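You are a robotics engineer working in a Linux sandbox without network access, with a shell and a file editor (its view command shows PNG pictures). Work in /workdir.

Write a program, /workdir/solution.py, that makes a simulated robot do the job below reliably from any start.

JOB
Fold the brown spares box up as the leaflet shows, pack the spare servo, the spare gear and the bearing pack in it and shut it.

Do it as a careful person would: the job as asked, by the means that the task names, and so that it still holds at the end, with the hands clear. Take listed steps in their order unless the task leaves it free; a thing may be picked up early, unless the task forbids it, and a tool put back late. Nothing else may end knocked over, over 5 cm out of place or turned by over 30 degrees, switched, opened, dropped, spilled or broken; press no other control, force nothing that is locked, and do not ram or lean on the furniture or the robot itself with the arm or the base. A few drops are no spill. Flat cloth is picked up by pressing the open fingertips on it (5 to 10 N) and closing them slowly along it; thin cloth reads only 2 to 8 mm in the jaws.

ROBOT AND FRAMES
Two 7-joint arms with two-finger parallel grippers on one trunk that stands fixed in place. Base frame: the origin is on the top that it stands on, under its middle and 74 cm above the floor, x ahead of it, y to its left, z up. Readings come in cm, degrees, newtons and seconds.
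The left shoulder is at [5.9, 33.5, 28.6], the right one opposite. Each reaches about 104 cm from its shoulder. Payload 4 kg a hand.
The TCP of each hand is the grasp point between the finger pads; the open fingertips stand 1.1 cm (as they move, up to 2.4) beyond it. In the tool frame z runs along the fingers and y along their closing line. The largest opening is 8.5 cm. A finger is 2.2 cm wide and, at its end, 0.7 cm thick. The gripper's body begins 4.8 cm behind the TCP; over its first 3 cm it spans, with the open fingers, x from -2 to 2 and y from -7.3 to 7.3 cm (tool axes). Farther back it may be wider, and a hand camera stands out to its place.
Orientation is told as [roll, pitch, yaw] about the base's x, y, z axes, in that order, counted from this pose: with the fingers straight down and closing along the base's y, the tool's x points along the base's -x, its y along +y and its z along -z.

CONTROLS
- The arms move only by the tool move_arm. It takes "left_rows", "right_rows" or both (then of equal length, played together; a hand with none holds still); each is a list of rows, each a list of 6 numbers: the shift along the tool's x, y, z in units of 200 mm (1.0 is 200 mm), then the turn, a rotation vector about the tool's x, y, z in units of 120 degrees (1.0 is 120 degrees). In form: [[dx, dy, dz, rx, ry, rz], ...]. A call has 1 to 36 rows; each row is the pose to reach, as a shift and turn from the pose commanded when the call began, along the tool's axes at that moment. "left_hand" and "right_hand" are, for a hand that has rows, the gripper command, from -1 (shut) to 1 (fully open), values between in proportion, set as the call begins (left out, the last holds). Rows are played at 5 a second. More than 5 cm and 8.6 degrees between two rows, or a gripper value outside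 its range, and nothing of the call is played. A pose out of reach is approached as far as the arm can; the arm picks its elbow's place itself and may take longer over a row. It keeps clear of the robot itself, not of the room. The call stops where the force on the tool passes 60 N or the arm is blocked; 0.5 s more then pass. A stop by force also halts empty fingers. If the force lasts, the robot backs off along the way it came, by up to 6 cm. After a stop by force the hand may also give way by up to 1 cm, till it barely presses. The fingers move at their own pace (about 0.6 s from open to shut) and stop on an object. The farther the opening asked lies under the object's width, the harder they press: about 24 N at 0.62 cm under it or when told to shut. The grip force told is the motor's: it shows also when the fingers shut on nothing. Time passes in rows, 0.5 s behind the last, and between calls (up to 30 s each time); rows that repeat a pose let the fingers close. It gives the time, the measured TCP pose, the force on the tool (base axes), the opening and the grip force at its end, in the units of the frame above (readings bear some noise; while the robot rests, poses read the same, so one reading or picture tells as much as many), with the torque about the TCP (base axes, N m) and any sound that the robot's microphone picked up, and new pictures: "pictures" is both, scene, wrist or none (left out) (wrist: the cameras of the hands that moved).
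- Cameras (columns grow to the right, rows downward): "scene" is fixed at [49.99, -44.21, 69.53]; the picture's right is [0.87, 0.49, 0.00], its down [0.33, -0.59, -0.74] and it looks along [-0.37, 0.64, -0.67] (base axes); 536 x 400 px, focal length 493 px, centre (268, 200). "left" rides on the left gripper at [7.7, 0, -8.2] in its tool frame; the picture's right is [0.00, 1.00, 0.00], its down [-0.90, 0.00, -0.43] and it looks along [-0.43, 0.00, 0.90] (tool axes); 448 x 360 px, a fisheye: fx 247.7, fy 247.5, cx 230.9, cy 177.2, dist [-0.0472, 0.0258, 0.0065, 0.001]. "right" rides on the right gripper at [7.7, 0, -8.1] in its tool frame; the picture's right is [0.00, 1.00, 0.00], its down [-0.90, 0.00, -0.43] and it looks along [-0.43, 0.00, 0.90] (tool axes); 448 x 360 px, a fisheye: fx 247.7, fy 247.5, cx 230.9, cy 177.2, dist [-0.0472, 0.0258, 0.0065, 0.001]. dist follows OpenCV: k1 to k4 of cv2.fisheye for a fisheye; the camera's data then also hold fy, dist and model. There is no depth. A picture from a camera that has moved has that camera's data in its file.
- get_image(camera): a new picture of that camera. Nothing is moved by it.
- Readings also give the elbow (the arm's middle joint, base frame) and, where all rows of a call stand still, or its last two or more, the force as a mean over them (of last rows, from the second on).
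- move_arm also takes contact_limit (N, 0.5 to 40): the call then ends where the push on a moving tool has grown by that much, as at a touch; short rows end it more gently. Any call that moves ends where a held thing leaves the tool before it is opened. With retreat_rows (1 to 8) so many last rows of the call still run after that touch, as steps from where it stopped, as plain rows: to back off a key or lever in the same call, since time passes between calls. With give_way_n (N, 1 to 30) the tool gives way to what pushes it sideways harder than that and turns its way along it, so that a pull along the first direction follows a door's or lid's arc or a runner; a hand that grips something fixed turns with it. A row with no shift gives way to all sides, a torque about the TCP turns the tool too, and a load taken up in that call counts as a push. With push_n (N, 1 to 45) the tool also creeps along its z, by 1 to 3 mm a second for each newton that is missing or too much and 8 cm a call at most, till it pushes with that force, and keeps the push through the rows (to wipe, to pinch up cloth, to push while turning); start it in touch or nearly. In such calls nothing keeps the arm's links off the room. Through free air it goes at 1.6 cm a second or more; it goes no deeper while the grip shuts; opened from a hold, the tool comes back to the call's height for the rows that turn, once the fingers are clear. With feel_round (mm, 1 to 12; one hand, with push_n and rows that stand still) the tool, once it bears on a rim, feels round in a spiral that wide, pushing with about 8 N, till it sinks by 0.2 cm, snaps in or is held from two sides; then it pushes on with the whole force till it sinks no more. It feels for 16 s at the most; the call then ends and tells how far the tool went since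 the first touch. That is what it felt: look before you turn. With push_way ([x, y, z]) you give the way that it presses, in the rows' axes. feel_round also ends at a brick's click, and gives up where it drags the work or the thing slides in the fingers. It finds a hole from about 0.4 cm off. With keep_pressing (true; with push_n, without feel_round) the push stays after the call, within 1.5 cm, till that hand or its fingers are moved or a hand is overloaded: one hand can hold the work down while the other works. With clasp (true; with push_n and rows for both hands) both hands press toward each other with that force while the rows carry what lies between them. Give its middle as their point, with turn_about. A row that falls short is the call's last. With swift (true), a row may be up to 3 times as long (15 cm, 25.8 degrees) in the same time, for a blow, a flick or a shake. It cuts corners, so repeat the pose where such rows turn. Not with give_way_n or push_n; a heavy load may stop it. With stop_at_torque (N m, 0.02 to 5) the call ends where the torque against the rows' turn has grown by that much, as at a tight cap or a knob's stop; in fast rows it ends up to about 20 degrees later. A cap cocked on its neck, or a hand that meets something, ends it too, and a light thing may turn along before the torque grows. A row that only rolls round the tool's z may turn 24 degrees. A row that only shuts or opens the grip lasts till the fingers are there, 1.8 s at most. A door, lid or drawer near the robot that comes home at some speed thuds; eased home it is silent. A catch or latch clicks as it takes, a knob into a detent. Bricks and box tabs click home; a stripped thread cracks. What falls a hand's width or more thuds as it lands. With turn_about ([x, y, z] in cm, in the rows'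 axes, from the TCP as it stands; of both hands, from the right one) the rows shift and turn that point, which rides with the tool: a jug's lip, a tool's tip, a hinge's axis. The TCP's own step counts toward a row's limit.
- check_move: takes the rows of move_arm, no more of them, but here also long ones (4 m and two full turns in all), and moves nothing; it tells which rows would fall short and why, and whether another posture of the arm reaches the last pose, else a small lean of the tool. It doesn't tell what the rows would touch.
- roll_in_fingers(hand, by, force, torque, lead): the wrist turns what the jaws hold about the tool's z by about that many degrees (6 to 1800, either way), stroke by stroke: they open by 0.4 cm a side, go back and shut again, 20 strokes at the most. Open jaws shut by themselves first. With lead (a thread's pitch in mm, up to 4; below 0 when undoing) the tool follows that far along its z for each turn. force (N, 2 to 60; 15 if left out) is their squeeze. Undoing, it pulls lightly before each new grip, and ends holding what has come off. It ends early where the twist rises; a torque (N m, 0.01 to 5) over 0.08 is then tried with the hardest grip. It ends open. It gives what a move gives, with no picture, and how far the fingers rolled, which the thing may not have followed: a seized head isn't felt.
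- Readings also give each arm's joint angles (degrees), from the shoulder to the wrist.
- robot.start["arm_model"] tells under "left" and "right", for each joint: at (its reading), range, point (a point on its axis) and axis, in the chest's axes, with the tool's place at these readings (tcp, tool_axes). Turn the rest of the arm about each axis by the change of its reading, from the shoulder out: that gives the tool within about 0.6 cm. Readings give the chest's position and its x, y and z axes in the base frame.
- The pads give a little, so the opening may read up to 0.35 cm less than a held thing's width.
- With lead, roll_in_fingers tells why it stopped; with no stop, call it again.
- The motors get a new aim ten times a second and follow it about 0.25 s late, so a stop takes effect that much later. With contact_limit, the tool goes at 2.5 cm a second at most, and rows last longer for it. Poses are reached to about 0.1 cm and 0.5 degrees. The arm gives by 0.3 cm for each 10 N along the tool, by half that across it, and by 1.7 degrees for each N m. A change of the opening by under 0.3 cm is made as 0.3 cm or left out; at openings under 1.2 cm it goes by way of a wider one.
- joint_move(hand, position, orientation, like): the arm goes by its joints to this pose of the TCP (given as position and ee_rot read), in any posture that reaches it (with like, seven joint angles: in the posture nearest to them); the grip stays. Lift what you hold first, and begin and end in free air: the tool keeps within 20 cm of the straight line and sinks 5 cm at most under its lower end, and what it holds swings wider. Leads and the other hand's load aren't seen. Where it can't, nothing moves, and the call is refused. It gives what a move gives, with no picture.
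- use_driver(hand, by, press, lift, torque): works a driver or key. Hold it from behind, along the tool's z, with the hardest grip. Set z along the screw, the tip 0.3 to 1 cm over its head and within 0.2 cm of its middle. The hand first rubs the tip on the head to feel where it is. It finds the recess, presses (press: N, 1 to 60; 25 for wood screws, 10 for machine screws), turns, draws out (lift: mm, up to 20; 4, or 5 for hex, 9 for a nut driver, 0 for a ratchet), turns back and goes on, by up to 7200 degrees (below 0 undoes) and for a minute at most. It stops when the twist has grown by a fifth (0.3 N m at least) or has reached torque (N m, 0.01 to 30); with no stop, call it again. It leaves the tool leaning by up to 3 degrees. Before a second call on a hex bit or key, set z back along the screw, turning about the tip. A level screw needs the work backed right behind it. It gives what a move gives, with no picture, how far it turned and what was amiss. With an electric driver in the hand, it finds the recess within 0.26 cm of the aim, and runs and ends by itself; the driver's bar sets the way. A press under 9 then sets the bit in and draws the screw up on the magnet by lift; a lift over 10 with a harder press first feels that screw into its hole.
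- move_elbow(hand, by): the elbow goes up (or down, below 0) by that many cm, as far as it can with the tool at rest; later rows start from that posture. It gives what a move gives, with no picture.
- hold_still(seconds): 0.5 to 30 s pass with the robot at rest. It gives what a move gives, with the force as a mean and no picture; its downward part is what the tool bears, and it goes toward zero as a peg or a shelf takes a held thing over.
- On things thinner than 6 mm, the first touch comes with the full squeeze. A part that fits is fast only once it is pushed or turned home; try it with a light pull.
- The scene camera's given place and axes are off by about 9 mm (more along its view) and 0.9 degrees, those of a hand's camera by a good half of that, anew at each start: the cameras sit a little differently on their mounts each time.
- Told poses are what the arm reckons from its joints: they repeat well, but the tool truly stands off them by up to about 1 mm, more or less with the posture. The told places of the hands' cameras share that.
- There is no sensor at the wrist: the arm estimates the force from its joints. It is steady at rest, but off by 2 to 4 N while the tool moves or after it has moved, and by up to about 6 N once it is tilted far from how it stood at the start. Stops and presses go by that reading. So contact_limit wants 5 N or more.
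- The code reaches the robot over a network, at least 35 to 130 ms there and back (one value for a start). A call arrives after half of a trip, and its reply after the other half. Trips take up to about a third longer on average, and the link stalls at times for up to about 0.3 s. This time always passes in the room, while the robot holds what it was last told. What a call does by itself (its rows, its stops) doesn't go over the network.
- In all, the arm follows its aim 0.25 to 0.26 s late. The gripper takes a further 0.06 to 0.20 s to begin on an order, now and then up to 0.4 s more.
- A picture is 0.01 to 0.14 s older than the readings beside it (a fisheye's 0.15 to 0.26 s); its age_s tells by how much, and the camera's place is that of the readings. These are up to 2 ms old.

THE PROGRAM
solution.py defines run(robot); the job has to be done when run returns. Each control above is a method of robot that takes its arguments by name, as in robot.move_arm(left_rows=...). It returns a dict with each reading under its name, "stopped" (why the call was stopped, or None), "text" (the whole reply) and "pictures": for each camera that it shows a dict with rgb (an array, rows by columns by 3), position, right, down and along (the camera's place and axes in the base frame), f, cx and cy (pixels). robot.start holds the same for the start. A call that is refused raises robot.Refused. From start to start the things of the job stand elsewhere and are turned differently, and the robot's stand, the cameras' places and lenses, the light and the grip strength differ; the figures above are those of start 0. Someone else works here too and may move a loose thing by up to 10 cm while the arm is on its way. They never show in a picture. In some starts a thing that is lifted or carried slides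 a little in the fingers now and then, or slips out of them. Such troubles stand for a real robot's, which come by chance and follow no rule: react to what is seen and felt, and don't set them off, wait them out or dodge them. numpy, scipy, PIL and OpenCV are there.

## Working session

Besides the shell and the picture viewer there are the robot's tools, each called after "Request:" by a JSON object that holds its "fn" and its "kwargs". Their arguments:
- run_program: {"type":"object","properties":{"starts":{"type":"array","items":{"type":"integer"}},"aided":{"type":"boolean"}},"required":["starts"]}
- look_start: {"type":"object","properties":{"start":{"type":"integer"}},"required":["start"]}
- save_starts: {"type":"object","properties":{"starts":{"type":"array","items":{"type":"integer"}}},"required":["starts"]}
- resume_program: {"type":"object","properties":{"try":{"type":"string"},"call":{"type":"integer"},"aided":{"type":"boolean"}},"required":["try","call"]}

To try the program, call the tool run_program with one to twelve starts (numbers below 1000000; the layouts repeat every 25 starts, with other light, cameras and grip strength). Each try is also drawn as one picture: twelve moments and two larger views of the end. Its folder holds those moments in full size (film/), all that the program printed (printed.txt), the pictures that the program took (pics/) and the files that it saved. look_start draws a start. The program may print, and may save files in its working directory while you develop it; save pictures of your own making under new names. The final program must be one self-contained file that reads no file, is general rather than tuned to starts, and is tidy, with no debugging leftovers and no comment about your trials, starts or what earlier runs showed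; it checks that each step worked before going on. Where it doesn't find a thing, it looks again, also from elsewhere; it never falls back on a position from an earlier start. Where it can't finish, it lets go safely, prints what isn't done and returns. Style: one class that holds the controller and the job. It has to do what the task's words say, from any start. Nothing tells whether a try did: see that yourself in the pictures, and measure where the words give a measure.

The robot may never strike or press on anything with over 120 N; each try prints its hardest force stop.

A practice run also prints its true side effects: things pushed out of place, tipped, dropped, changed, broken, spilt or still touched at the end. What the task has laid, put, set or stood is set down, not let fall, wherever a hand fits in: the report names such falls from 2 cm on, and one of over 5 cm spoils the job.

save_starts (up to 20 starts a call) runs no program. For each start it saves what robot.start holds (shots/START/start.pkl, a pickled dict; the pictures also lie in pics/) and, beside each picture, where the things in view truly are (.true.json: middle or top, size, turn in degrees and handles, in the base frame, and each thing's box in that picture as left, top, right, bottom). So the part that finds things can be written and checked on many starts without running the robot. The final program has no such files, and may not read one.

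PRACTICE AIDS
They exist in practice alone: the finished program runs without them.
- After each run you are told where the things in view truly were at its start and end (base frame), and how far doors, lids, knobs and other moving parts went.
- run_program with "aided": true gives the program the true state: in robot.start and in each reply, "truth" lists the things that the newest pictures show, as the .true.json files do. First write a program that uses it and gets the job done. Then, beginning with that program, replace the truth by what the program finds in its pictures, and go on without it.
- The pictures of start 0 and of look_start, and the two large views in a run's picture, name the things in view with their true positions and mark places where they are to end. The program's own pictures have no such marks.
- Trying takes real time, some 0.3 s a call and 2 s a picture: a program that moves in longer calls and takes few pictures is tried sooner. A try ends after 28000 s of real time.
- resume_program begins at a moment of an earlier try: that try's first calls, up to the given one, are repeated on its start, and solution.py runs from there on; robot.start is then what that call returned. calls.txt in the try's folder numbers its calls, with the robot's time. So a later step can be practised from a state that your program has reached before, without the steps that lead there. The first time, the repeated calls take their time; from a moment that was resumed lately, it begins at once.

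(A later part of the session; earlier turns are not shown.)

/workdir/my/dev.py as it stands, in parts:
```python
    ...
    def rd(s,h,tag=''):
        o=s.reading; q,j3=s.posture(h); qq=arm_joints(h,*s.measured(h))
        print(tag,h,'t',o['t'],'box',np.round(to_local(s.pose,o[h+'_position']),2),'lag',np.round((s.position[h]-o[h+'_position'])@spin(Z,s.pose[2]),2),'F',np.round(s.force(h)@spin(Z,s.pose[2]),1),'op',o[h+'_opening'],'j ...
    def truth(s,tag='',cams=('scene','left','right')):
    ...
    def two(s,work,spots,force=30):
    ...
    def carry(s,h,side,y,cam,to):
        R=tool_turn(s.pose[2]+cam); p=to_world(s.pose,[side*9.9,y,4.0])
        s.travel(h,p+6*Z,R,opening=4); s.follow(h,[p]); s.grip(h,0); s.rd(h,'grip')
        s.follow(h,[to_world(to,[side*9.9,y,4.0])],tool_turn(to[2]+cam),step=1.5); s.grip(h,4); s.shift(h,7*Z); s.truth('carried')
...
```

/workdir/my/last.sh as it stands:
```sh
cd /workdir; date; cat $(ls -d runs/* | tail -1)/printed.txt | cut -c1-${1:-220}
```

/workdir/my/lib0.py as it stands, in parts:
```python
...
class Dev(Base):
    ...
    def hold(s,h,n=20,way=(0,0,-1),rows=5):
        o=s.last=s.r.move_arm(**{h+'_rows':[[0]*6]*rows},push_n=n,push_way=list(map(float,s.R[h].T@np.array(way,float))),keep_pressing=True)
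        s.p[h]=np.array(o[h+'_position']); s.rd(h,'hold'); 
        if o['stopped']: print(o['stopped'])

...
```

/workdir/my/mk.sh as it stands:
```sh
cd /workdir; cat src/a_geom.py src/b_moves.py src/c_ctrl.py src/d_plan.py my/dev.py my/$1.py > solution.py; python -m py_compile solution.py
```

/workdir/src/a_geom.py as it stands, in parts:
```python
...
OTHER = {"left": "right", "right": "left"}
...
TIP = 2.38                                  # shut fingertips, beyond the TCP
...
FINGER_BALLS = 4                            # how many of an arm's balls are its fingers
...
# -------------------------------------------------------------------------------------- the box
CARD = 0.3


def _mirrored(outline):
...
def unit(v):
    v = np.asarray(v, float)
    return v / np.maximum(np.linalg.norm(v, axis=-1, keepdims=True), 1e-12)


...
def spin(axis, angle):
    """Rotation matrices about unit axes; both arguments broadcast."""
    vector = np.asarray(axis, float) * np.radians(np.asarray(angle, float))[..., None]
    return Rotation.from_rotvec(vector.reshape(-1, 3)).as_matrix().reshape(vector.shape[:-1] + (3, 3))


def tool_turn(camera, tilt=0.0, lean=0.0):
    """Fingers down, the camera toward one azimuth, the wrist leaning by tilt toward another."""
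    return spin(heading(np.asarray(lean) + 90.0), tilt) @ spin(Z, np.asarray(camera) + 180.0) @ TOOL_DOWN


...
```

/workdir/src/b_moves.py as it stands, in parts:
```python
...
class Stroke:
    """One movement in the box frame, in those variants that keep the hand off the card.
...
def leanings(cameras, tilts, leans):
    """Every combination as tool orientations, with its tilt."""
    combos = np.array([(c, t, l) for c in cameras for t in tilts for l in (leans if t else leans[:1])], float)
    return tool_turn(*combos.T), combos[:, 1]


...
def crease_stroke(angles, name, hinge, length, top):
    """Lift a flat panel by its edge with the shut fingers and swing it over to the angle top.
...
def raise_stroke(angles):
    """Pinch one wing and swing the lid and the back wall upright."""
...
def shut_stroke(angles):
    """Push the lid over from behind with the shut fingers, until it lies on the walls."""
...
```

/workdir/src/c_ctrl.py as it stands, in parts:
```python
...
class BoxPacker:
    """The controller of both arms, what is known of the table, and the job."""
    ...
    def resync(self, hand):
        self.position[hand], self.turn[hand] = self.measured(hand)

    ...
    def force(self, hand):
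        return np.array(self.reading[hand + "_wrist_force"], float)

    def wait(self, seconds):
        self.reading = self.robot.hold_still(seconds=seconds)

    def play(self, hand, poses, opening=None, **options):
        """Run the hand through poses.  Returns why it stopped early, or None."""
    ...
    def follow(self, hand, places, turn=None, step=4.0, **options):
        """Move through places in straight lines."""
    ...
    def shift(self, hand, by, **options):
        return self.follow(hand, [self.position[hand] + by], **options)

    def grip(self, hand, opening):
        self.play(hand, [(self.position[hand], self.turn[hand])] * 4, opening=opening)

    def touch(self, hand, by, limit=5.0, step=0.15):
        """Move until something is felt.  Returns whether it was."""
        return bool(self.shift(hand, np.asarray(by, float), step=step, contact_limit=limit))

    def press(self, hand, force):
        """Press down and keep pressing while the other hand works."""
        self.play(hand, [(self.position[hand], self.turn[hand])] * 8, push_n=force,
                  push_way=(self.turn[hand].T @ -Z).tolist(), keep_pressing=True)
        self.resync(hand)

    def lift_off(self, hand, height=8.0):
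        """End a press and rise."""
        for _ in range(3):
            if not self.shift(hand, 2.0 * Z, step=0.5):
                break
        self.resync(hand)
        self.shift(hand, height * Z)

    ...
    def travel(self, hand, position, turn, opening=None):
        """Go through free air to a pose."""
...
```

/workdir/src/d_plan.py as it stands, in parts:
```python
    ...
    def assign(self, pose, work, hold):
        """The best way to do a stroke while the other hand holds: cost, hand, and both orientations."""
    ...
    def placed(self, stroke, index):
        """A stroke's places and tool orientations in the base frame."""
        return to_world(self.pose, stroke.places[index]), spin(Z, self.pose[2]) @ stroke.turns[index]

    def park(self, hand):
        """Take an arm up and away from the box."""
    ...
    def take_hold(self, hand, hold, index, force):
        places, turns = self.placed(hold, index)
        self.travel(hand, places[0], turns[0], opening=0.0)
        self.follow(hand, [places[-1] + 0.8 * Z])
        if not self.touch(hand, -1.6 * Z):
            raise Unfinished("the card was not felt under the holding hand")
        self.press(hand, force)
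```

Request:
{"fn": "resume_program", "kwargs": {"try": "runs/040_start22", "call": 495, "aided": true}}

```text
start 22: the program ran to its end; ended at 968 s after 3 calls; force stops 0; side effects: spares box lid is still touched; spares box right side is still touched; picture: runs/041_start22/film.png
truly, at the start (base frame, cm): brown spares box middle [25.5, -21.3, 0.2], turned 12.0 degrees; spare servo middle [25.2, -60.3, 1.0], turned 97.0 degrees; brown spares box inside top [25.4, -21.1, 0.3], turned 12.0 degrees; spare gear middle [26.5, -52.2, 1.0], turned 30.0 degrees; bearing pack middle [26.1, 18.0, 1.1], turned -119.0 degrees; brown spares box inner wall middle [28.7, -36.5, 0.2], turned to 0.0 degrees (shut 90.0, open 0.0); brown spares box right front ear middle [39.4, -28.8, 0.2], turned to -0.0 degrees (shut 90.0, open 0.0); brown spares box wall top middle [28.1, -33.8, 0.2], turned to -0.0 degrees (shut 90.0, open 0.0); brown spares box front wall middle [27.5, -31.1, 0.2], turned to -0.0 degrees (shut 90.0, open 0.0); brown spares box right back ear middle [35.2, -9.0, 0.2], turned to 0.0 degrees (shut 90.0, open 0.0); brown spares box right lid wing middle [32.1, 0.5, 0.2], turned to 0.0 degrees (shut 90.0, open 0.0); brown spares box right side middle [37.3, -18.8, 0.2], turned to 0.0 degrees (shut 90.0, open 0.0); brown spares box left front ear middle [15.8, -33.8, 0.2], turned to -0.0 degrees (shut 90.0, open 0.0); brown spares box back wall middle [23.4, -11.4, 0.2], turned to -0.0 degrees (shut 90.0, open 0.0); brown spares box lid middle [21.4, -2.1, 0.2], turned to 0.0 degrees (shut 90.0, open 0.0)
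truly, at the end (base frame, cm): brown spares box middle [27.1, -11.1, 0.1], turned 11.0 degrees; spare servo middle [25.2, -60.3, 1.0], turned 97.0 degrees; brown spares box inside top [27.1, -10.9, 0.3], turned 11.0 degrees; spare gear middle [26.5, -52.2, 1.0], turned 30.0 degrees; bearing pack middle [25.2, 27.9, 1.1], turned -83.0 degrees; brown spares box right side middle [36.6, -9.3, 2.6], turned to 89.3 degrees (shut 90.0, open 0.0); brown spares box right lid wing middle [36.2, -8.1, 9.3], turned to 81.4 degrees (shut 90.0, open 0.0); brown spares box lid flap middle [27.7, -14.1, 13.9], turned to 103.5 degrees (shut 90.0, open 0.0); brown spares box lid middle [26.6, -8.3, 10.3], turned to 41.4 degrees (shut 90.0, open 0.0); brown spares box left lid wing middle [17.6, -11.6, 9.3], turned to 80.2 degrees (shut 90.0, open 0.0); brown spares box right back ear middle [32.7, -2.7, 2.6], turned to 92.9 degrees (shut 90.0, open 0.0); brown spares box wall top middle [28.5, -18.3, 4.9], turned to 91.8 degrees (shut 90.0, open 0.0); brown spares box inner wall middle [28.4, -18.0, 2.6], turned to 87.3 degrees (shut 90.0, open 0.0); brown spares box front wall middle [28.6, -18.7, 2.6], turned to 89.4 degrees (shut 90.0, open 0.0); brown spares box left side middle [17.7, -12.9, 2.6], turned to 89.9 degrees (shut 90.0, open 0.0); brown spares box left back ear middle [19.0, -5.6, 2.5], turned to 98.4 degrees (shut 90.0, open 0.0)
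truly, parts that move: brown spares box inner wall turns from 90 (shut) to 0 (open) degrees: 0 at the start, 0 to 87.3 on the way, 87.3 at the end; brown spares box right front ear turns from 90 (shut) to 0 (open) degrees: -0 at the start, -0 to -0 on the way, -0 at the end; brown spares box wall top turns from 90 (shut) to 0 (open) degrees: -0 at the start, -0 to 91.9 on the way, 91.8 at the end; brown spares box front wall turns from 90 (shut) to 0 (open) degrees: -0 at the start, -0 to 89.4 on the way, 89.4 at the end; brown spares box right back ear turns from 90 (shut) to 0 (open) degrees: 0 at the start, 0 to 92.9 on the way, 92.9 at the end; brown spares box right lid wing turns from 90 (shut) to 0 (open) degrees: 0 at the start, 0 to 82.3 on the way, 81.4 at the end; brown spares box right side turns from 90 (shut) to 0 (open) degrees: 0 at the start, 0 to 89.5 on the way, 89.3 at the end; brown spares box left front ear turns from 90 (shut) to 0 (open) degrees: -0 at the start, -0 to -0 on the way, -0 at the end
[('right side', 89.3), ('right lid wing', 81.5), ('lid flap', 103.5), ('lid', 41.4), ('left lid wing', 80.3), ('right back ear', 92.4), ('wall top', 91.8), ('inner wall', 87.3), ('front wall', 89.4), ('left side', 90.0), ('left back ear', 98.4)]
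[('right side', 89.3), ('right lid wing', 81.4), ('lid flap', 103.5), ('lid', 41.4), ('left lid wing', 80.2), ('right back ear', 92.6), ('wall top', 91.8), ('inner wall', 87.3), ('front wall', 89.4), ('left side', 89.9), ('left back ear', 98.4)]
[('right side', 89.3), ('right lid wing', 81.4), ('lid flap', 103.5), ('lid', 41.4), ('left lid wing', 80.2), ('right back ear', 92.8), ('wall top', 91.8), ('inner wall', 87.3), ('front wall', 89.4), ('left side', 89.9), ('left back ear', 98.4)]
```

```bash
cd /workdir; ls runs/041_start22/pics | tail -8; python - <<'EOF'
import cv2,glob,numpy as np
f=sorted(glob.glob('runs/041_start22/pics/*.png'))[-3:]
ims=[cv2.imread(x) for x in f]
a=cv2.resize(ims[0],None,fx=1.8,fy=1.8,interpolation=cv2.INTER_CUBIC)
b=cv2.resize(ims[2][130:280,240:420],(806,648),interpolation=cv2.INTER_CUBIC)
cv2.imwrite('my/m.png',np.hstack([a,b]))
EOF
```

```text
562_right.json
562_right.png
563_left.json
563_left.png
564_scene.json
564_scene.png
```

View /workdir/my/m.png

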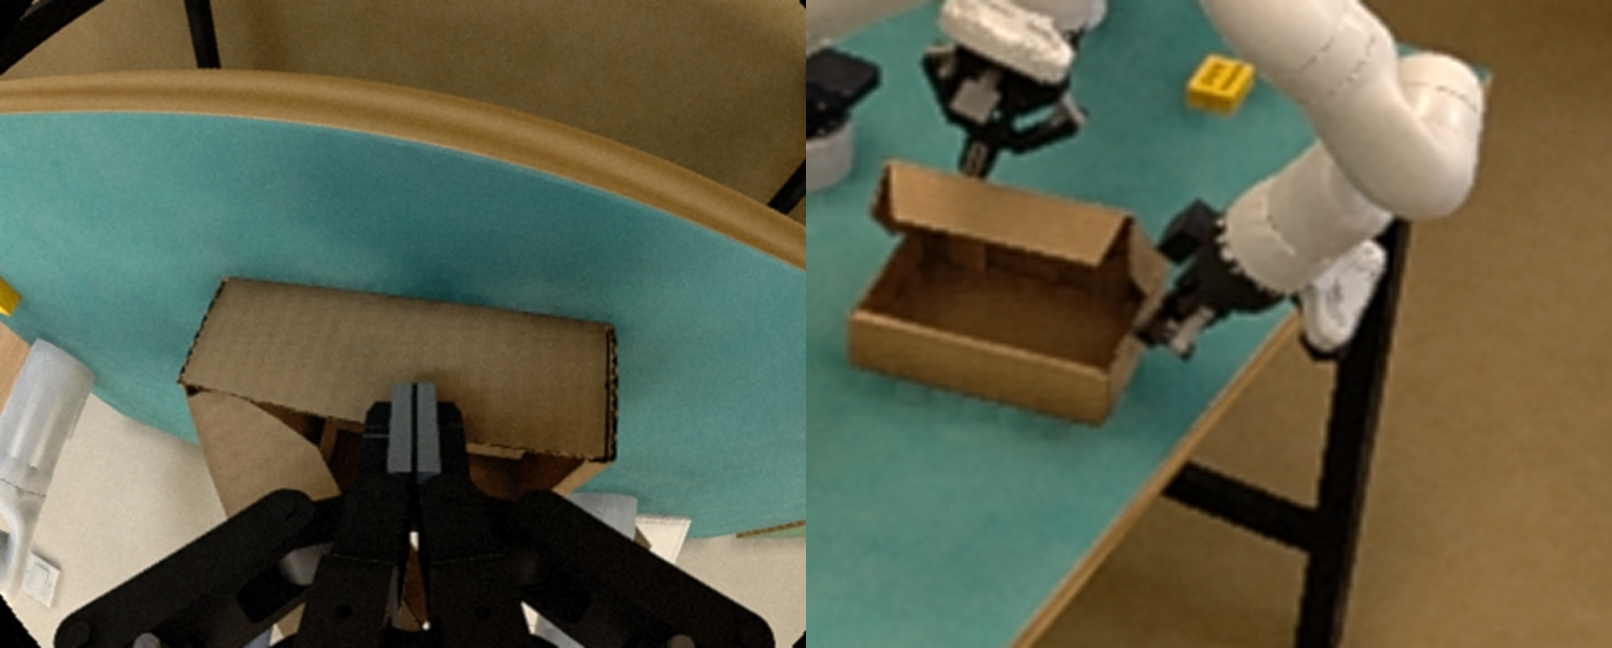

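```bash
cd /workdir; cat >> my/dev.py <<'EOF'
def side_hold(work,y=-1.5,upto=26):
    turns,tilts=leanings(range(0,360,45),[20,35],[-20,-45,-70,-110,-135,-160])
    P=[];T=[]; st=work.states[1:upto:4]
    for s in(1,-1):
        for R in turns:
            if -R[0,2]*s<0: continue
            p=np.array([s*9.9,y,4.8])-TIP*R[:,2]
            P.append(p+np.array([6,3]+[0]*len(st))[:,None]*Z); T.append(R)
    return Stroke(np.array(T),np.array(P),[st[0]]*2+st,np.zeros(len(T)),touching=FINGER_BALLS+2,margin=(1.5,0.3))
EOF
cat > my/e30.py <<'EOF'
def run(robot):
    b=BoxPacker(robot); b.angles={'left front ear':90,'right front ear':90,'front wall':90,'wall top':90,'inner wall':90,'left side':90,'right side':90,'left back ear':90,'right back ear':90,'left lid wing':82}; b.truth()
    for s,name in((1,'right lid wing'),(-1,'left lid wing')):
        h,P,R=b.two(crease_stroke(b.angles,name,(9.2*s,21),4.05,155),[(x,y) for x in(-5,0,5) for y in(-3,0,3)],30); R=R[0]
        b.travel(h,P[17]+6*Z,R,opening=0); b.follow(h,P[17:]); b.rd(h,name); b.truth(cams=('scene',h))
        b.wait(15); b.follow(h,P[:16:-1]); b.shift(h,7*Z); b.lift_off(OTHER[h]); b.truth('done')
    h,P,R=b.two(raise_stroke(b.angles),[(x,y) for x in(0,) for y in(-2,-1,1)],35)
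    b.travel(h,P[0],R[0],opening=3.5); b.follow(h,[P[1]]); b.grip(h,0.05); b.rd(h,'grip')
    T=list(zip(P,R))
    b.play(h,T[2:16]); b.rd(h,'top'); b.truth(cams=('scene',h))
    b.wait(15); b.play(h,T[14:9:-1]); b.rd(h); b.grip(h,2.5); b.resync(h); b.shift(h,-5*R[10][:,2]); b.lift_off(OTHER[h]); b.truth('released')
    b.park('right'); b.park('left'); b.truth()
    work=shut_stroke(b.angles); hold=side_hold(work)
    c,h,i,k=b.assign(b.pose,work,hold); print(c,h,np.round(work.turns[i,0],2),np.round(work.places[i,-1],1),np.round(hold.turns[k,0],2),np.round(hold.places[k,-1],1))
    b.take_hold(OTHER[h],hold,k,35); b.rd(OTHER[h],'hold'); b.truth()
    P,R=b.placed(work,i); b.travel(h,P[0],R[0],opening=0); T=list(zip(P,R)); b.follow(h,[P[1]])
    b.play(h,T[2:20])
    for j in range(20,26,2):
        b.play(h,T[j:j+2]); b.rd(h,j+1); print({k:round(work.states[j+1][k]) for k in('back wall','lid')}); b.truth(cams=('scene',h))
        if np.linalg.norm(b.force(h))>9: break
EOF
sh my/mk.sh e30
```

```text
(no output)
```

Request:
{"fn": "resume_program", "kwargs": {"try": "runs/037_start22", "call": 434, "aided": true}}

```text
start 22: the program crashed; ended at 925 s after 21 calls; force stops 0; side effects: none; picture: runs/042_start22/film.png
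truly, at the start (base frame, cm): brown spares box middle [25.5, -21.3, 0.2], turned 12.0 degrees; spare servo middle [25.2, -60.3, 1.0], turned 97.0 degrees; brown spares box inside top [25.4, -21.1, 0.3], turned 12.0 degrees; spare gear middle [26.5, -52.2, 1.0], turned 30.0 degrees; bearing pack middle [26.1, 18.0, 1.1], turned -119.0 degrees; brown spares box inner wall middle [28.7, -36.5, 0.2], turned to 0.0 degrees (shut 90.0, open 0.0); brown spares box right front ear middle [39.4, -28.8, 0.2], turned to -0.0 degrees (shut 90.0, open 0.0); brown spares box wall top middle [28.1, -33.8, 0.2], turned to -0.0 degrees (shut 90.0, open 0.0); brown spares box front wall middle [27.5, -31.1, 0.2], turned to -0.0 degrees (shut 90.0, open 0.0); brown spares box right back ear middle [35.2, -9.0, 0.2], turned to 0.0 degrees (shut 90.0, open 0.0); brown spares box right lid wing middle [32.1, 0.5, 0.2], turned to 0.0 degrees (shut 90.0, open 0.0); brown spares box right side middle [37.3, -18.8, 0.2], turned to 0.0 degrees (shut 90.0, open 0.0); brown spares box left front ear middle [15.8, -33.8, 0.2], turned to -0.0 degrees (shut 90.0, open 0.0); brown spares box back wall middle [23.4, -11.4, 0.2], turned to -0.0 degrees (shut 90.0, open 0.0); brown spares box lid middle [21.4, -2.1, 0.2], turned to 0.0 degrees (shut 90.0, open 0.0)
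truly, at the end (base frame, cm): brown spares box middle [27.5, -10.4, 0.2], turned 10.0 degrees; spare servo middle [25.2, -60.3, 1.0], turned 97.0 degrees; brown spares box inside top [27.5, -10.3, 0.3], turned 10.0 degrees; spare gear middle [26.5, -52.2, 1.0], turned 30.0 degrees; bearing pack middle [25.2, 27.9, 1.1], turned -83.0 degrees; brown spares box right lid wing middle [33.1, 10.7, 2.0], turned to 92.5 degrees (shut 90.0, open 0.0); brown spares box wall top middle [28.7, -17.7, 4.9], turned to 91.9 degrees (shut 90.0, open 0.0); brown spares box right back ear middle [33.1, -2.0, 2.6], turned to 89.5 degrees (shut 90.0, open 0.0); brown spares box left back ear middle [19.4, -4.8, 2.6], turned to 98.5 degrees (shut 90.0, open 0.0); brown spares box inner wall middle [28.7, -17.3, 2.6], turned to 87.3 degrees (shut 90.0, open 0.0); brown spares box right side middle [37.0, -8.8, 2.6], turned to 89.4 degrees (shut 90.0, open 0.0); brown spares box front wall middle [28.8, -18.0, 2.6], turned to 89.4 degrees (shut 90.0, open 0.0); brown spares box back wall middle [25.8, -0.5, 0.2], turned to 0.1 degrees (shut 90.0, open 0.0); brown spares box left side middle [17.9, -12.1, 2.6], turned to 89.4 degrees (shut 90.0, open 0.0); brown spares box right front ear middle [35.4, -16.5, 2.6], turned to 89.6 degrees (shut 90.0, open 0.0); brown spares box lid flap middle [23.0, 15.5, 2.1], turned to 103.5 degrees (shut 90.0, open 0.0)
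truly, parts that move: brown spares box inner wall turns from 90 (shut) to 0 (open) degrees: 0 at the start, 0 to 87.3 on the way, 87.3 at the end; brown spares box right front ear turns from 90 (shut) to 0 (open) degrees: -0 at the start, -0 to 89.6 on the way, 89.6 at the end; brown spares box wall top turns from 90 (shut) to 0 (open) degrees: -0 at the start, -0 to 92 on the way, 91.9 at the end; brown spares box front wall turns from 90 (shut) to 0 (open) degrees: -0 at the start, -0 to 89.4 on the way, 89.4 at the end; brown spares box right back ear turns from 90 (shut) to 0 (open) degrees: 0 at the start, 0 to 89.5 on the way, 89.5 at the end; brown spares box right lid wing turns from 90 (shut) to 0 (open) degrees: 0 at the start, 0 to 154.4 on the way, 92.5 at the end; brown spares box right side turns from 90 (shut) to 0 (open) degrees: 0 at the start, 0 to 89.4 on the way, 89.4 at the end; brown spares box left front ear turns from 90 (shut) to 0 (open) degrees: -0 at the start, -0 to -0 on the way, -0 at the end
 TRUE [ 27.5 -10.5  10. ] 0 {'lid flap': 103.6, 'right lid wing': 81.9}
plan 0.9 left [ 1. -0.  0.] [ 0.  0. -1.] [ 7.6 21.   4. ] hold [0.6 2.4 2.9] [ 0.97  0.03 -0.24] [-0.24  0.24 -0.94]
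hold right t 894.1 box [0.54 2.41 2.73] lag [0. 0. 0.] F [-3.9 -4.2 29.3] op 0.0 j3 -20.6 dq 25
right lid wing left t 901.4 box [ 7.73 20.96  4.03] lag [-0.13  0.04 -0.08] F [1.8 0.8 2.2] op 0.0 j3 -5.2 dq 8
 TRUE [ 27.5 -10.5  10. ] 0 {'inner wall': 87.2, 'left back ear': 98.5, 'right lid wing': 154.0, 'wall top': 91.9}
done TRUE [ 27.5 -10.4  10. ] 0 {'right lid wing': 92.5}
Traceback (most recent call last):
  File "solution.py", line 672, in run
    h,P,R=b.two(crease_stroke(b.angles,name,(9.2*s,21),4.05,155),[(x,y) for x in(-5,0,5) for y in(-3,0,3)],30); R=R[0]
          ~~~~~^^^^^^^^^^^^^^^^^^^^^^^^^^^^^^^^^^^^^^^^^^^^^^^^^^^^^^^^^^^^^^^^^^^^^^^^^^^^^^^^^^^^^^^^^^^^^^^
  File "solution.py", line 622, in two
    if h is None: raise Unfinished('no plan')
                  ^^^^^^^^^^^^^^^^^^^^^^^^^^^
<run_path>.Unfinished: no plan
```

```bash
cd /workdir; sh my/last.sh; tail -8 $(ls -d runs/* | tail -1)/calls.txt
```

```text
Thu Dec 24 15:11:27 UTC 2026
 TRUE [ 27.5 -10.5  10. ] 0 {'lid flap': 103.6, 'right lid wing': 81.9}
plan 0.9 left [ 1. -0.  0.] [ 0.  0. -1.] [ 7.6 21.   4. ] hold [0.6 2.4 2.9] [ 0.97  0.03 -0.24] [-0.24  0.24 -0.94]
hold right t 894.1 box [0.54 2.41 2.73] lag [0. 0. 0.] F [-3.9 -4.2 29.3] op 0.0 j3 -20.6 dq 25
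right lid wing left t 901.4 box [ 7.73 20.96  4.03] lag [-0.13  0.04 -0.08] F [1.8 0.8 2.2] op 0.0 j3 -5.2 dq 8
 TRUE [ 27.5 -10.5  10. ] 0 {'inner wall': 87.2, 'left back ear': 98.5, 'right lid wing': 154.0, 'wall top': 91.9}
done TRUE [ 27.5 -10.4  10. ] 0 {'right lid wing': 92.5}
Traceback (most recent call last):
  File "solution.py", line 672, in run
    h,P,R=b.two(crease_stroke(b.angles,name,(9.2*s,21),4.05,155),[(x,y) for x in(-5,0,5) for y in(-3,0,3)],30); R=R[0]
          ~~~~~^^^^^^^^^^^^^^^^^^^^^^^^^^^^^^^^^^^^^^^^^^^^^^^^^^^^^^^^^^^^^^^^^^^^^^^^^^^^^^^^^^^^^^^^^^^^^^^
  File "solution.py", line 622, in two
    if h is None: raise Unfinished('no plan')
                  ^^^^^^^^^^^^^^^^^^^^^^^^^^^
<run_path>.Unfinished: no plan
448 917.0 s hold_still
449 921.0 s move_arm
450 922.3 s move_arm
451 923.8 s move_arm
452 924.8 s move_arm
453 924.8 s get_image
454 924.9 s get_image
455 924.9 s get_image
```

```bash
cd /workdir; python - <<'EOF'
s=open('my/e30.py').read()
s=s.replace("for s,name in((1,'right lid wing'),(-1,'left lid wing')):","b.park('left'); b.carry('right',1,0,90,np.array([29,-14,-8.]))\n    for s,name in((-1,'left lid wing'),):")
open('my/e30.py','w').write(s)
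EOF
sh my/mk.sh e30
```

```text
(no output)
```

Request:
{"fn": "resume_program", "kwargs": {"try": "runs/042_start22", "call": 452, "aided": true}}

```text
start 22: the program ran to its end; ended at 1073 s after 84 calls; force stops 0; side effects: spares box right side is still touched; picture: runs/043_start22/film.png
truly, at the start (base frame, cm): brown spares box middle [25.5, -21.3, 0.2], turned 12.0 degrees; spare servo middle [25.2, -60.3, 1.0], turned 97.0 degrees; brown spares box inside top [25.4, -21.1, 0.3], turned 12.0 degrees; spare gear middle [26.5, -52.2, 1.0], turned 30.0 degrees; bearing pack middle [26.1, 18.0, 1.1], turned -119.0 degrees; brown spares box inner wall middle [28.7, -36.5, 0.2], turned to 0.0 degrees (shut 90.0, open 0.0); brown spares box right front ear middle [39.4, -28.8, 0.2], turned to -0.0 degrees (shut 90.0, open 0.0); brown spares box wall top middle [28.1, -33.8, 0.2], turned to -0.0 degrees (shut 90.0, open 0.0); brown spares box front wall middle [27.5, -31.1, 0.2], turned to -0.0 degrees (shut 90.0, open 0.0); brown spares box right back ear middle [35.2, -9.0, 0.2], turned to 0.0 degrees (shut 90.0, open 0.0); brown spares box right lid wing middle [32.1, 0.5, 0.2], turned to 0.0 degrees (shut 90.0, open 0.0); brown spares box right side middle [37.3, -18.8, 0.2], turned to 0.0 degrees (shut 90.0, open 0.0); brown spares box left front ear middle [15.8, -33.8, 0.2], turned to -0.0 degrees (shut 90.0, open 0.0); brown spares box back wall middle [23.4, -11.4, 0.2], turned to -0.0 degrees (shut 90.0, open 0.0); brown spares box lid middle [21.4, -2.1, 0.2], turned to 0.0 degrees (shut 90.0, open 0.0)
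truly, at the end (base frame, cm): brown spares box middle [29.4, -14.4, 3.2], turned -8.0 degrees; spare servo middle [25.2, -60.3, 1.0], turned 97.0 degrees; brown spares box inside top [29.5, -14.2, 3.3], turned -8.0 degrees; spare gear middle [26.5, -52.2, 1.0], turned 30.0 degrees; bearing pack middle [25.2, 27.9, 1.1], turned -83.0 degrees; brown spares box right side middle [39.2, -15.7, 2.4], turned to 89.8 degrees (shut 90.0, open 0.0); brown spares box left side middle [21.1, -13.3, 8.5], turned to 89.4 degrees (shut 90.0, open 0.0); brown spares box left front ear middle [22.8, -20.9, 7.6], turned to 89.6 degrees (shut 90.0, open 0.0); brown spares box wall top middle [29.9, -21.9, 7.7], turned to 91.6 degrees (shut 90.0, open 0.0); brown spares box inner wall middle [29.2, -21.4, 5.5], turned to 87.5 degrees (shut 90.0, open 0.0); brown spares box front wall middle [29.1, -22.1, 5.5], turned to 89.4 degrees (shut 90.0, open 0.0); brown spares box left back ear middle [24.5, -6.7, 7.7], turned to 98.3 degrees (shut 90.0, open 0.0); brown spares box right back ear middle [37.7, -8.1, 3.3], turned to 89.4 degrees (shut 90.0, open 0.0); brown spares box back wall middle [31.1, -4.8, 4.4], turned to 32.2 degrees (shut 90.0, open 0.0); brown spares box left lid wing middle [25.6, 3.3, 13.8], turned to 90.6 degrees (shut 90.0, open 0.0); brown spares box right lid wing middle [42.9, 0.9, 8.0], turned to 90.6 degrees (shut 90.0, open 0.0)
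truly, parts that move: brown spares box inner wall turns from 90 (shut) to 0 (open) degrees: 0 at the start, 0 to 87.5 on the way, 87.5 at the end; brown spares box right front ear turns from 90 (shut) to 0 (open) degrees: -0 at the start, -0 to 89.6 on the way, 89.6 at the end; brown spares box wall top turns from 90 (shut) to 0 (open) degrees: -0 at the start, -0 to 92 on the way, 91.6 at the end; brown spares box front wall turns from 90 (shut) to 0 (open) degrees: -0 at the start, -0 to 89.4 on the way, 89.4 at the end; brown spares box right back ear turns from 90 (shut) to 0 (open) degrees: 0 at the start, 0 to 89.5 on the way, 89.4 at the end; brown spares box right lid wing turns from 90 (shut) to 0 (open) degrees: 0 at the start, 0 to 154.4 on the way, 90.6 at the end; brown spares box right side turns from 90 (shut) to 0 (open) degrees: 0 at the start, 0 to 90 on the way, 89.8 at the end; brown spares box left front ear turns from 90 (shut) to 0 (open) degrees: -0 at the start, -0 to 89.6 on the way, 89.6 at the end
 TRUE [ 27.5 -10.4  10. ] 0 {'inner wall': 87.3, 'left back ear': 98.5, 'lid flap': 103.5, 'right lid wing': 92.5, 'wall top': 91.9}
grip right t 936.7 box [ 9.86 -0.01  3.97] lag [0.04 0.01 0.03] F [ 0.3 -1.2  0.4] op 0.29 j3 -24.4 dq 29
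carried TRUE [ 29.3 -14.2  -8. ] 0 {}
plan 3.4 left [ 1. -0. -0.] [ 0.    0.21 -0.98] [-7.6 20.5  4. ] hold [0.6 2.4 2.9] [ 0.97  0.03 -0.24] [-0.24  0.24 -0.94]
hold right t 952.7 box [0.59 2.46 2.71] lag [0. 0. 0.] F [-3.4 -2.2 29.6] op 0.0 j3 -20.2 dq 26
left lid wing left t 960.3 box [-7.54 20.49  4.15] lag [-0.06  0.01 -0.12] F [-3.7  0.9  4. ] op 0.0 j3 -10.3 dq 10
 TRUE [ 29.3 -14.2  -8. ] 0 {'left lid wing': 151.8}
done TRUE [ 29.3 -14.2  -8. ] 0 {'left lid wing': 90.7}
plan 11.7 right [0.   0.91 0.42] [ 0.    0.42 -0.91] [ 9.2  4.5 16.2] hold [-0.8 -2.   2.9] [-0.47 -0.87 -0.17] [ 0.34 -0.   -0.94]
hold left t 1001.2 box [-0.87 -2.15  2.67] lag [0. 0. 0.] F [-7.  11.6 35.5] op 0.0 j3 -27.3 dq 25
grip right t 1010.0 box [ 9.24 22.47  4.05] lag [-0.04  0.03 -0.02] F [ 0.4 -0.6  0.5] op 0.29 j3 -20.8 dq 21
top right t 1013.3 box [ 9.37 10.13 16.5 ] lag [-0.17 -0.26 -0.28] F [3.  5.7 2.6] op 0.32 j3 -43.8 dq 36
 TRUE [ 29.4 -14.6  -8. ] 0 {'back wall': 72.6, 'lid': -7.0, 'right lid wing': 90.2}
 right t 1030.5 box [ 9.21 15.95 13.76] lag [-0.16  0.48 -0.01] F [ 3.4 -6.2  1.5] op 0.29 j3 -30.5 dq 26
released TRUE [ 29.4 -14.4  -8. ] 0 {}
 TRUE [ 29.4 -14.4  -8. ] 0 {'lid': 0.8}
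2.300681760437683 left [[-0. -1.  0.]
 [-1.  0.  0.]
 [ 0.  0. -1.]] [-4.  -2.8  7.5] [[ 0.91 -0.09 -0.41]
 [ 0.09 -0.91  0.41]
 [-0.41 -0.41 -0.82]] [10.9 -2.5  6.7]
hold right t 1058.2 box [11.4  -2.58  6.68] lag [0. 0. 0.] F [ 3.7 -0.9 34.4] op 0.0 j3 -16.8 dq 12
 TRUE [ 29.4 -14.4  -8. ] 7 {'back wall': 32.2}
21 left t 1070.6 box [-3.97 -0.35 14.36] lag [-0.03 -0.05  0.01] F [-0.9 -0.   0.4] op 0.0 j3 -31.6 dq 23
{'back wall': 90, 'lid': 53}
 TRUE [ 29.4 -14.4  -8. ] 16 {}
23 left t 1071.7 box [-3.91 -1.19 13.13] lag [-0.09 -0.03  0.01] F [-1.1  0.   0.1] op 0.0 j3 -31.0 dq 24
{'back wall': 90, 'lid': 61}
 TRUE [ 29.4 -14.4  -8. ] 18 {}
25 left t 1072.8 box [-3.93 -1.92 11.78] lag [-0.07  0.04  0.04] F [-1.6  0.2  1.2] op 0.0 j3 -30.4 dq 24
{'back wall': 90, 'lid': 68}
 TRUE [ 29.4 -14.4  -8. ] 18 {}
```

```bash
cd /workdir; sh my/last.sh; tail -8 $(ls -d runs/* | tail -1)/calls.txt
```

```text
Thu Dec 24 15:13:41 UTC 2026
 TRUE [ 27.5 -10.4  10. ] 0 {'inner wall': 87.3, 'left back ear': 98.5, 'lid flap': 103.5, 'right lid wing': 92.5, 'wall top': 91.9}
grip right t 936.7 box [ 9.86 -0.01  3.97] lag [0.04 0.01 0.03] F [ 0.3 -1.2  0.4] op 0.29 j3 -24.4 dq 29
carried TRUE [ 29.3 -14.2  -8. ] 0 {}
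plan 3.4 left [ 1. -0. -0.] [ 0.    0.21 -0.98] [-7.6 20.5  4. ] hold [0.6 2.4 2.9] [ 0.97  0.03 -0.24] [-0.24  0.24 -0.94]
hold right t 952.7 box [0.59 2.46 2.71] lag [0. 0. 0.] F [-3.4 -2.2 29.6] op 0.0 j3 -20.2 dq 26
left lid wing left t 960.3 box [-7.54 20.49  4.15] lag [-0.06  0.01 -0.12] F [-3.7  0.9  4. ] op 0.0 j3 -10.3 dq 10
 TRUE [ 29.3 -14.2  -8. ] 0 {'left lid wing': 151.8}
done TRUE [ 29.3 -14.2  -8. ] 0 {'left lid wing': 90.7}
plan 11.7 right [0.   0.91 0.42] [ 0.    0.42 -0.91] [ 9.2  4.5 16.2] hold [-0.8 -2.   2.9] [-0.47 -0.87 -0.17] [ 0.34 -0.   -0.94]
hold left t 1001.2 box [-0.87 -2.15  2.67] lag [0. 0. 0.] F [-7.  11.6 35.5] op 0.0 j3 -27.3 dq 25
grip right t 1010.0 box [ 9.24 22.47  4.05] lag [-0.04  0.03 -0.02] F [ 0.4 -0.6  0.5] op 0.29 j3 -20.8 dq 21
top right t 1013.3 box [ 9.37 10.13 16.5 ] lag [-0.17 -0.26 -0.28] F [3.  5.7 2.6] op 0.32 j3 -43.8 dq 36
 TRUE [ 29.4 -14.6  -8. ] 0 {'back wall': 72.6, 'lid': -7.0, 'right lid wing': 90.2}
 right t 1030.5 box [ 9.21 15.95 13.76] lag [-0.16  0.48 -0.01] F [ 3.4 -6.2  1.5] op 0.29 j3 -30.5 dq 26
released TRUE [ 29.4 -14.4  -8. ] 0 {}
 TRUE [ 29.4 -14.4  -8. ] 0 {'lid': 0.8}
2.300681760437683 left [[-0. -1.  0.]
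 [-1.  0.  0.]
 [ 0.  0. -1.]] [-4.  -2.8  7.5] [[ 0.91 -0.09 -0.41]
 [ 0.09 -0.91  0.41]
 [-0.41 -0.41 -0.82]] [10.9 -2.5  6.7]
hold right t 1058.2 box [11.4  -2.58  6.68] lag [0. 0. 0.] F [ 3.7 -0.9 34.4] op 0.0 j3 -16.8 dq 12
 TRUE [ 29.4 -14.4  -8. ] 7 {'back wall': 32.2}
21 left t 1070.6 box [-3.97 -0.35 14.36] lag [-0.03 -0.05  0.01] F [-0.9 -0.   0.4] op 0.0 j3 -31.6 dq 23
{'back wall': 90, 'lid': 53}
 TRUE [ 29.4 -14.4  -8. ] 16 {}
23 left t 1071.7 box [-3.91 -1.19 13.13] lag [-0.09 -0.03  0.01] F [-1.1  0.   0.1] op 0.0 j3 -31.0 dq 24
{'back wall': 90, 'lid': 61}
 TRUE [ 29.4 -14.4  -8. ] 18 {}
25 left t 1072.8 box [-3.93 -1.92 11.78] lag [-0.07  0.04  0.04] F [-1.6  0.2  1.2] op 0.0 j3 -30.4 dq 24
{'back wall': 90, 'lid': 68}
 TRUE [ 29.4 -14.4  -8. ] 18 {}
529 1070.7 s get_image
530 1070.7 s get_image
531 1071.7 s move_arm
532 1071.8 s get_image
533 1071.8 s get_image
534 1072.8 s move_arm
535 1072.8 s get_image
536 1072.9 s get_image
```

```bash
cd /workdir; grep -n -B3 -A12 " 104[0-9]\.\| 105[0-9]\." runs/043_start22/calls.txt | head -50 | cut -c1-80
```

```text
506-506 1036.8 s get_image
507-507 1036.8 s get_image
508-508 1036.9 s get_image
509:509 1041.6 s move_arm
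510:510 1042.4 s move_arm
511:511 1047.8 s move_arm
512:512 1048.5 s move_arm
513:513 1048.6 s get_image
514:514 1048.6 s get_image
515:515 1048.7 s get_image
516:516 1052.2 s move_arm
517:517 1052.9 s move_arm
518:518 1053.9 s move_arm
519:519 1056.1 s move_arm
520:520 1058.2 s move_arm
521:521 1058.3 s get_image
522:522 1058.3 s get_image
523:523 1058.4 s get_image
524-524 1063.8 s move_arm
525-525 1064.6 s move_arm
526-526 1065.5 s move_arm
527-527 1069.7 s move_arm
528-528 1070.6 s move_arm
529-529 1070.7 s get_image
530-530 1070.7 s get_image
531-531 1071.7 s move_arm
532-532 1071.8 s get_image
533-533 1071.8 s get_image
534-534 1072.8 s move_arm
535-535 1072.8 s get_image
```

```bash
cd /workdir; cat >> src/b_moves.py <<'EOF'


def brace_stroke(states):
    """Press the shut fingers down and inward on the front wall's top, so that the box cannot tip."""
    turns = np.array([spin(X, 28.0) @ tool_turn(camera, tilt, lean) for camera in range(0, 360, 90)
                      for tilt, lean in ((0, 0), (20, 0), (20, 180))])
    spots = np.array([[x, -7.9, 5.1] for x in (-5, 0, 5)])
    places = (spots[:, None] - TIP * turns[..., 2]).reshape(-1, 1, 3)
    places = places - np.array([6.0, 3.0] + [0.0] * len(states))[:, None] * BRACE
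    return Stroke(np.tile(turns, (len(spots), 1, 1)), places, [states[0]] * 2 + list(states),
                  np.repeat(0.1 * np.abs(spots[:, 0]), len(turns)), margin=(1.5, 0.3))
EOF
python - <<'EOF'
s=open('/workdir/src/a_geom.py').read()
s=s.replace("CARD = 0.3\n","CARD = 0.3\nBRACE = np.array([0.0, 0.41, -0.912])       # the way to press on the front wall's top\n")
open('/workdir/src/a_geom.py','w').write(s)
s=open('/workdir/src/c_ctrl.py').read()
s=s.replace("def press(self, hand, force):","def press(self, hand, force, way=-Z):").replace("self.turn[hand].T @ -Z","self.turn[hand].T @ way")
open('/workdir/src/c_ctrl.py','w').write(s)
s=open('/workdir/src/d_plan.py').read()
s=s.replace('''        self.follow(hand, [places[-1] + 0.8 * Z])
        if not self.touch(hand, -1.6 * Z):''','''        way = unit(places[-1] - places[0])
        self.follow(hand, [places[-1] - 0.8 * way])
        if not self.touch(hand, 1.8 * way):''').replace("self.press(hand, force)","self.press(hand, force, way)")
open('/workdir/src/d_plan.py','w').write(s)
EOF
cat > my/e31.py <<'EOF'
def run(robot):
    b=BoxPacker(robot); b.angles={'left front ear':90,'right front ear':90,'front wall':90,'wall top':90,'inner wall':90,'left side':90,'right side':90,'left back ear':90,'right back ear':90,'left lid wing':90,'right lid wing':90,'lid flap':103,'back wall':33,'lid':1}; b.truth(); b.angles['back wall']=40
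    work=shut_stroke(b.angles); hold=brace_stroke(work.states[1::5]+work.states[-1:])
    print(len(hold.cost))
    c,h,i,k=b.assign(b.pose,work,hold); print(c,h,np.round(work.turns[i,0],2),np.round(work.places[i,-1],1),np.round(hold.turns[k,0],2),np.round(hold.places[k,-1],1))
    b.take_hold(OTHER[h],hold,k,30); b.rd(OTHER[h],'hold'); b.truth()
    P,R=b.placed(work,i); b.travel(h,P[0],R[0],opening=0); T=list(zip(P,R)); b.follow(h,[P[1]])
    b.play(h,T[2:18])
    for j in range(18,32,2):
        b.play(h,T[j:j+2]); b.rd(h,j+1); print({k:round(work.states[j+1][k]) for k in('back wall','lid')}); b.truth(cams=('scene',h))
        if np.linalg.norm(b.force(h))>12: break
EOF
sh my/mk.sh e31
```

```text
(no output)
```

Request:
{"fn": "resume_program", "kwargs": {"try": "runs/043_start22", "call": 512, "aided": true}}

```text
start 22: the program ran to its end; ended at 1074 s after 36 calls; force stops 0; side effects: spares box front is still touched; spares box roll is still touched; spares box lid is still touched; picture: runs/044_start22/film.png
truly, at the start (base frame, cm): brown spares box middle [25.5, -21.3, 0.2], turned 12.0 degrees; spare servo middle [25.2, -60.3, 1.0], turned 97.0 degrees; brown spares box inside top [25.4, -21.1, 0.3], turned 12.0 degrees; spare gear middle [26.5, -52.2, 1.0], turned 30.0 degrees; bearing pack middle [26.1, 18.0, 1.1], turned -119.0 degrees; brown spares box inner wall middle [28.7, -36.5, 0.2], turned to 0.0 degrees (shut 90.0, open 0.0); brown spares box right front ear middle [39.4, -28.8, 0.2], turned to -0.0 degrees (shut 90.0, open 0.0); brown spares box wall top middle [28.1, -33.8, 0.2], turned to -0.0 degrees (shut 90.0, open 0.0); brown spares box front wall middle [27.5, -31.1, 0.2], turned to -0.0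 degrees (shut 90.0, open 0.0); brown spares box right back ear middle [35.2, -9.0, 0.2], turned to 0.0 degrees (shut 90.0, open 0.0); brown spares box right lid wing middle [32.1, 0.5, 0.2], turned to 0.0 degrees (shut 90.0, open 0.0); brown spares box right side middle [37.3, -18.8, 0.2], turned to 0.0 degrees (shut 90.0, open 0.0); brown spares box left front ear middle [15.8, -33.8, 0.2], turned to -0.0 degrees (shut 90.0, open 0.0); brown spares box back wall middle [23.4, -11.4, 0.2], turned to -0.0 degrees (shut 90.0, open 0.0); brown spares box lid middle [21.4, -2.1, 0.2], turned to 0.0 degrees (shut 90.0, open 0.0)
truly, at the end (base frame, cm): brown spares box middle [29.4, -14.2, 0.2], turned -8.0 degrees; spare servo middle [25.2, -60.3, 1.0], turned 97.0 degrees; spare gear middle [26.5, -52.2, 1.0], turned 30.0 degrees; bearing pack middle [25.2, 27.9, 1.1], turned -83.0 degrees; brown spares box lid middle [29.5, -13.7, 5.0], turned to 89.0 degrees (shut 90.0, open 0.0); brown spares box wall top middle [28.4, -21.4, 4.9], turned to 91.5 degrees (shut 90.0, open 0.0); brown spares box lid flap middle [28.6, -20.4, 3.2], turned to 103.3 degrees (shut 90.0, open 0.0); brown spares box front wall middle [28.4, -21.7, 2.6], turned to 90.5 degrees (shut 90.0, open 0.0); brown spares box inner wall middle [28.5, -21.0, 2.6], turned to 87.7 degrees (shut 90.0, open 0.0); brown spares box left lid wing middle [20.3, -12.8, 3.2], turned to 90.6 degrees (shut 90.0, open 0.0); brown spares box left side middle [19.8, -12.9, 2.6], turned to 89.5 degrees (shut 90.0, open 0.0); brown spares box right lid wing middle [38.5, -15.3, 3.2], turned to 90.6 degrees (shut 90.0, open 0.0); brown spares box right side middle [39.0, -15.5, 2.6], turned to 89.9 degrees (shut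 90.0, open 0.0); box leaflet middle [-10.3, -31.3, 13.3], turned 91.0 degrees
truly, parts that move: brown spares box inner wall turns from 90 (shut) to 0 (open) degrees: 0 at the start, 0 to 87.7 on the way, 87.7 at the end; brown spares box right front ear turns from 90 (shut) to 0 (open) degrees: -0 at the start, -0 to -0 on the way, -0 at the end; brown spares box wall top turns from 90 (shut) to 0 (open) degrees: -0 at the start, -0 to 91.9 on the way, 91.5 at the end; brown spares box front wall turns from 90 (shut) to 0 (open) degrees: -0 at the start, -0 to 90.5 on the way, 90.5 at the end; brown spares box right back ear turns from 90 (shut) to 0 (open) degrees: 0 at the start, 0 to 90.1 on the way, 90 at the end; brown spares box right lid wing turns from 90 (shut) to 0 (open) degrees: 0 at the start, 0 to 92.5 on the way, 90.6 at the end; brown spares box right side turns from 90 (shut) to 0 (open) degrees: 0 at the start, 0 to 90 on the way, 89.9 at the end; brown spares box left front ear turns from 90 (shut) to 0 (open) degrees: -0 at the start, -0 to -0 on the way, -0 at the end
 TRUE [ 29.4 -14.4  -8. ] 0 {}
36
4.017302527970861 left [[-0. -1.  0.]
 [-1.  0.  0.]
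 [ 0.  0. -1.]] [-4.  -2.8  7.5] [[-0.   -0.94 -0.34]
 [-0.88 -0.16  0.44]
 [-0.47  0.3  -0.83]] [ 5.8 -8.9  7.1]
hold right t 1057.6 box [ 5.89 -8.79  6.87] lag [0. 0. 0.] F [ -2.5 -11.4  26.9] op 0.0 j3 -0.9 dq 1
 TRUE [ 29.4 -14.3  -8. ] 0 {'back wall': 32.1, 'inner wall': 87.6, 'left back ear': 98.3, 'wall top': 91.5}
19 left t 1067.5 box [-3.84  2.7  17.19] lag [-0.16 -0.   -0.02] F [-0.6  1.7  1.4] op 0.0 j3 -32.6 dq 21
{'back wall': 90, 'lid': 32}
 TRUE [ 29.4 -14.2  -8. ] 0 {'back wall': 90.6, 'lid': 31.9}
21 left t 1068.6 box [-3.86  1.06 16.09] lag [-0.13 -0.02 -0.07] F [-1.4  0.6  0.7] op 0.0 j3 -31.9 dq 22
{'back wall': 90, 'lid': 42}
 TRUE [ 29.4 -14.2  -8. ] 0 {'lid': 41.3}
23 left t 1069.7 box [-3.77 -0.29 14.67] lag [-0.22 -0.   -0.04] F [-1.1  1.6  2.2] op 0.0 j3 -31.1 dq 22
{'back wall': 90, 'lid': 52}
 TRUE [ 29.4 -14.2  -8. ] 0 {'lid': 51.1}
25 left t 1070.8 box [-3.84 -1.36 13.08] lag [-0.15 -0.02 -0.04] F [-0.3  1.   2.4] op 0.0 j3 -30.3 dq 23
{'back wall': 90, 'lid': 61}
 TRUE [ 29.4 -14.2  -8. ] 0 {'lid': 60.4}
27 left t 1071.8 box [-3.83 -2.25 11.38] lag [-0.15  0.06 -0.1 ] F [-1.1  0.   1.8] op 0.0 j3 -29.6 dq 24
{'back wall': 90, 'lid': 71}
 TRUE [ 29.4 -14.2  -8. ] 0 {'lid': 69.8}
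29 left t 1072.9 box [-3.8  -2.69  9.52] lag [-0.18 -0.01 -0.1 ] F [-0.6  0.3  2.4] op 0.0 j3 -28.7 dq 25
{'back wall': 90, 'lid': 80}
 TRUE [ 29.4 -14.2  -8. ] 0 {'lid': 79.3}
31 left t 1074.0 box [-3.84 -2.9   7.57] lag [-0.14  0.02 -0.07] F [ 0.  -0.1  1.2] op 0.0 j3 -27.9 dq 26
{'back wall': 90, 'lid': 90}
 TRUE [ 29.4 -14.2  -8. ] 0 {'lid': 89.0}
```

```bash
cd /workdir; sh my/last.sh; tail -8 $(ls -d runs/* | tail -1)/calls.txt
```

```text
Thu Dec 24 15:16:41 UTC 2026
 TRUE [ 29.4 -14.4  -8. ] 0 {}
36
4.017302527970861 left [[-0. -1.  0.]
 [-1.  0.  0.]
 [ 0.  0. -1.]] [-4.  -2.8  7.5] [[-0.   -0.94 -0.34]
 [-0.88 -0.16  0.44]
 [-0.47  0.3  -0.83]] [ 5.8 -8.9  7.1]
hold right t 1057.6 box [ 5.89 -8.79  6.87] lag [0. 0. 0.] F [ -2.5 -11.4  26.9] op 0.0 j3 -0.9 dq 1
 TRUE [ 29.4 -14.3  -8. ] 0 {'back wall': 32.1, 'inner wall': 87.6, 'left back ear': 98.3, 'wall top': 91.5}
19 left t 1067.5 box [-3.84  2.7  17.19] lag [-0.16 -0.   -0.02] F [-0.6  1.7  1.4] op 0.0 j3 -32.6 dq 21
{'back wall': 90, 'lid': 32}
 TRUE [ 29.4 -14.2  -8. ] 0 {'back wall': 90.6, 'lid': 31.9}
21 left t 1068.6 box [-3.86  1.06 16.09] lag [-0.13 -0.02 -0.07] F [-1.4  0.6  0.7] op 0.0 j3 -31.9 dq 22
{'back wall': 90, 'lid': 42}
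 TRUE [ 29.4 -14.2  -8. ] 0 {'lid': 41.3}
23 left t 1069.7 box [-3.77 -0.29 14.67] lag [-0.22 -0.   -0.04] F [-1.1  1.6  2.2] op 0.0 j3 -31.1 dq 22
{'back wall': 90, 'lid': 52}
 TRUE [ 29.4 -14.2  -8. ] 0 {'lid': 51.1}
25 left t 1070.8 box [-3.84 -1.36 13.08] lag [-0.15 -0.02 -0.04] F [-0.3  1.   2.4] op 0.0 j3 -30.3 dq 23
{'back wall': 90, 'lid': 61}
 TRUE [ 29.4 -14.2  -8. ] 0 {'lid': 60.4}
27 left t 1071.8 box [-3.83 -2.25 11.38] lag [-0.15  0.06 -0.1 ] F [-1.1  0.   1.8] op 0.0 j3 -29.6 dq 24
{'back wall': 90, 'lid': 71}
 TRUE [ 29.4 -14.2  -8. ] 0 {'lid': 69.8}
29 left t 1072.9 box [-3.8  -2.69  9.52] lag [-0.18 -0.01 -0.1 ] F [-0.6  0.3  2.4] op 0.0 j3 -28.7 dq 25
{'back wall': 90, 'lid': 80}
 TRUE [ 29.4 -14.2  -8. ] 0 {'lid': 79.3}
31 left t 1074.0 box [-3.84 -2.9   7.57] lag [-0.14  0.02 -0.07] F [ 0.  -0.1  1.2] op 0.0 j3 -27.9 dq 26
{'back wall': 90, 'lid': 90}
 TRUE [ 29.4 -14.2  -8. ] 0 {'lid': 89.0}
541 1071.9 s get_image
542 1071.9 s get_image
543 1072.9 s move_arm
544 1073.0 s get_image
545 1073.0 s get_image
546 1074.0 s move_arm
547 1074.0 s get_image
548 1074.1 s get_image
```

```bash
cd /workdir; cat > my/e32.py <<'EOF'
def run(robot):
    b=BoxPacker(robot); b.truth(); h='left'
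    for k in range(3):
        b.shift(h,-0.2*Z,step=0.1); b.rd(h); b.truth(cams=('scene',h))
    b.wait(15); b.rd(h)
    for k in range(6):
        b.shift(h,0.6*Z,step=0.2); b.rd(h); b.truth(cams=('scene',h))
    b.shift(h,8*Z,step=0.5); b.truth()
EOF
sh my/mk.sh e32
```

```text
(no output)
```

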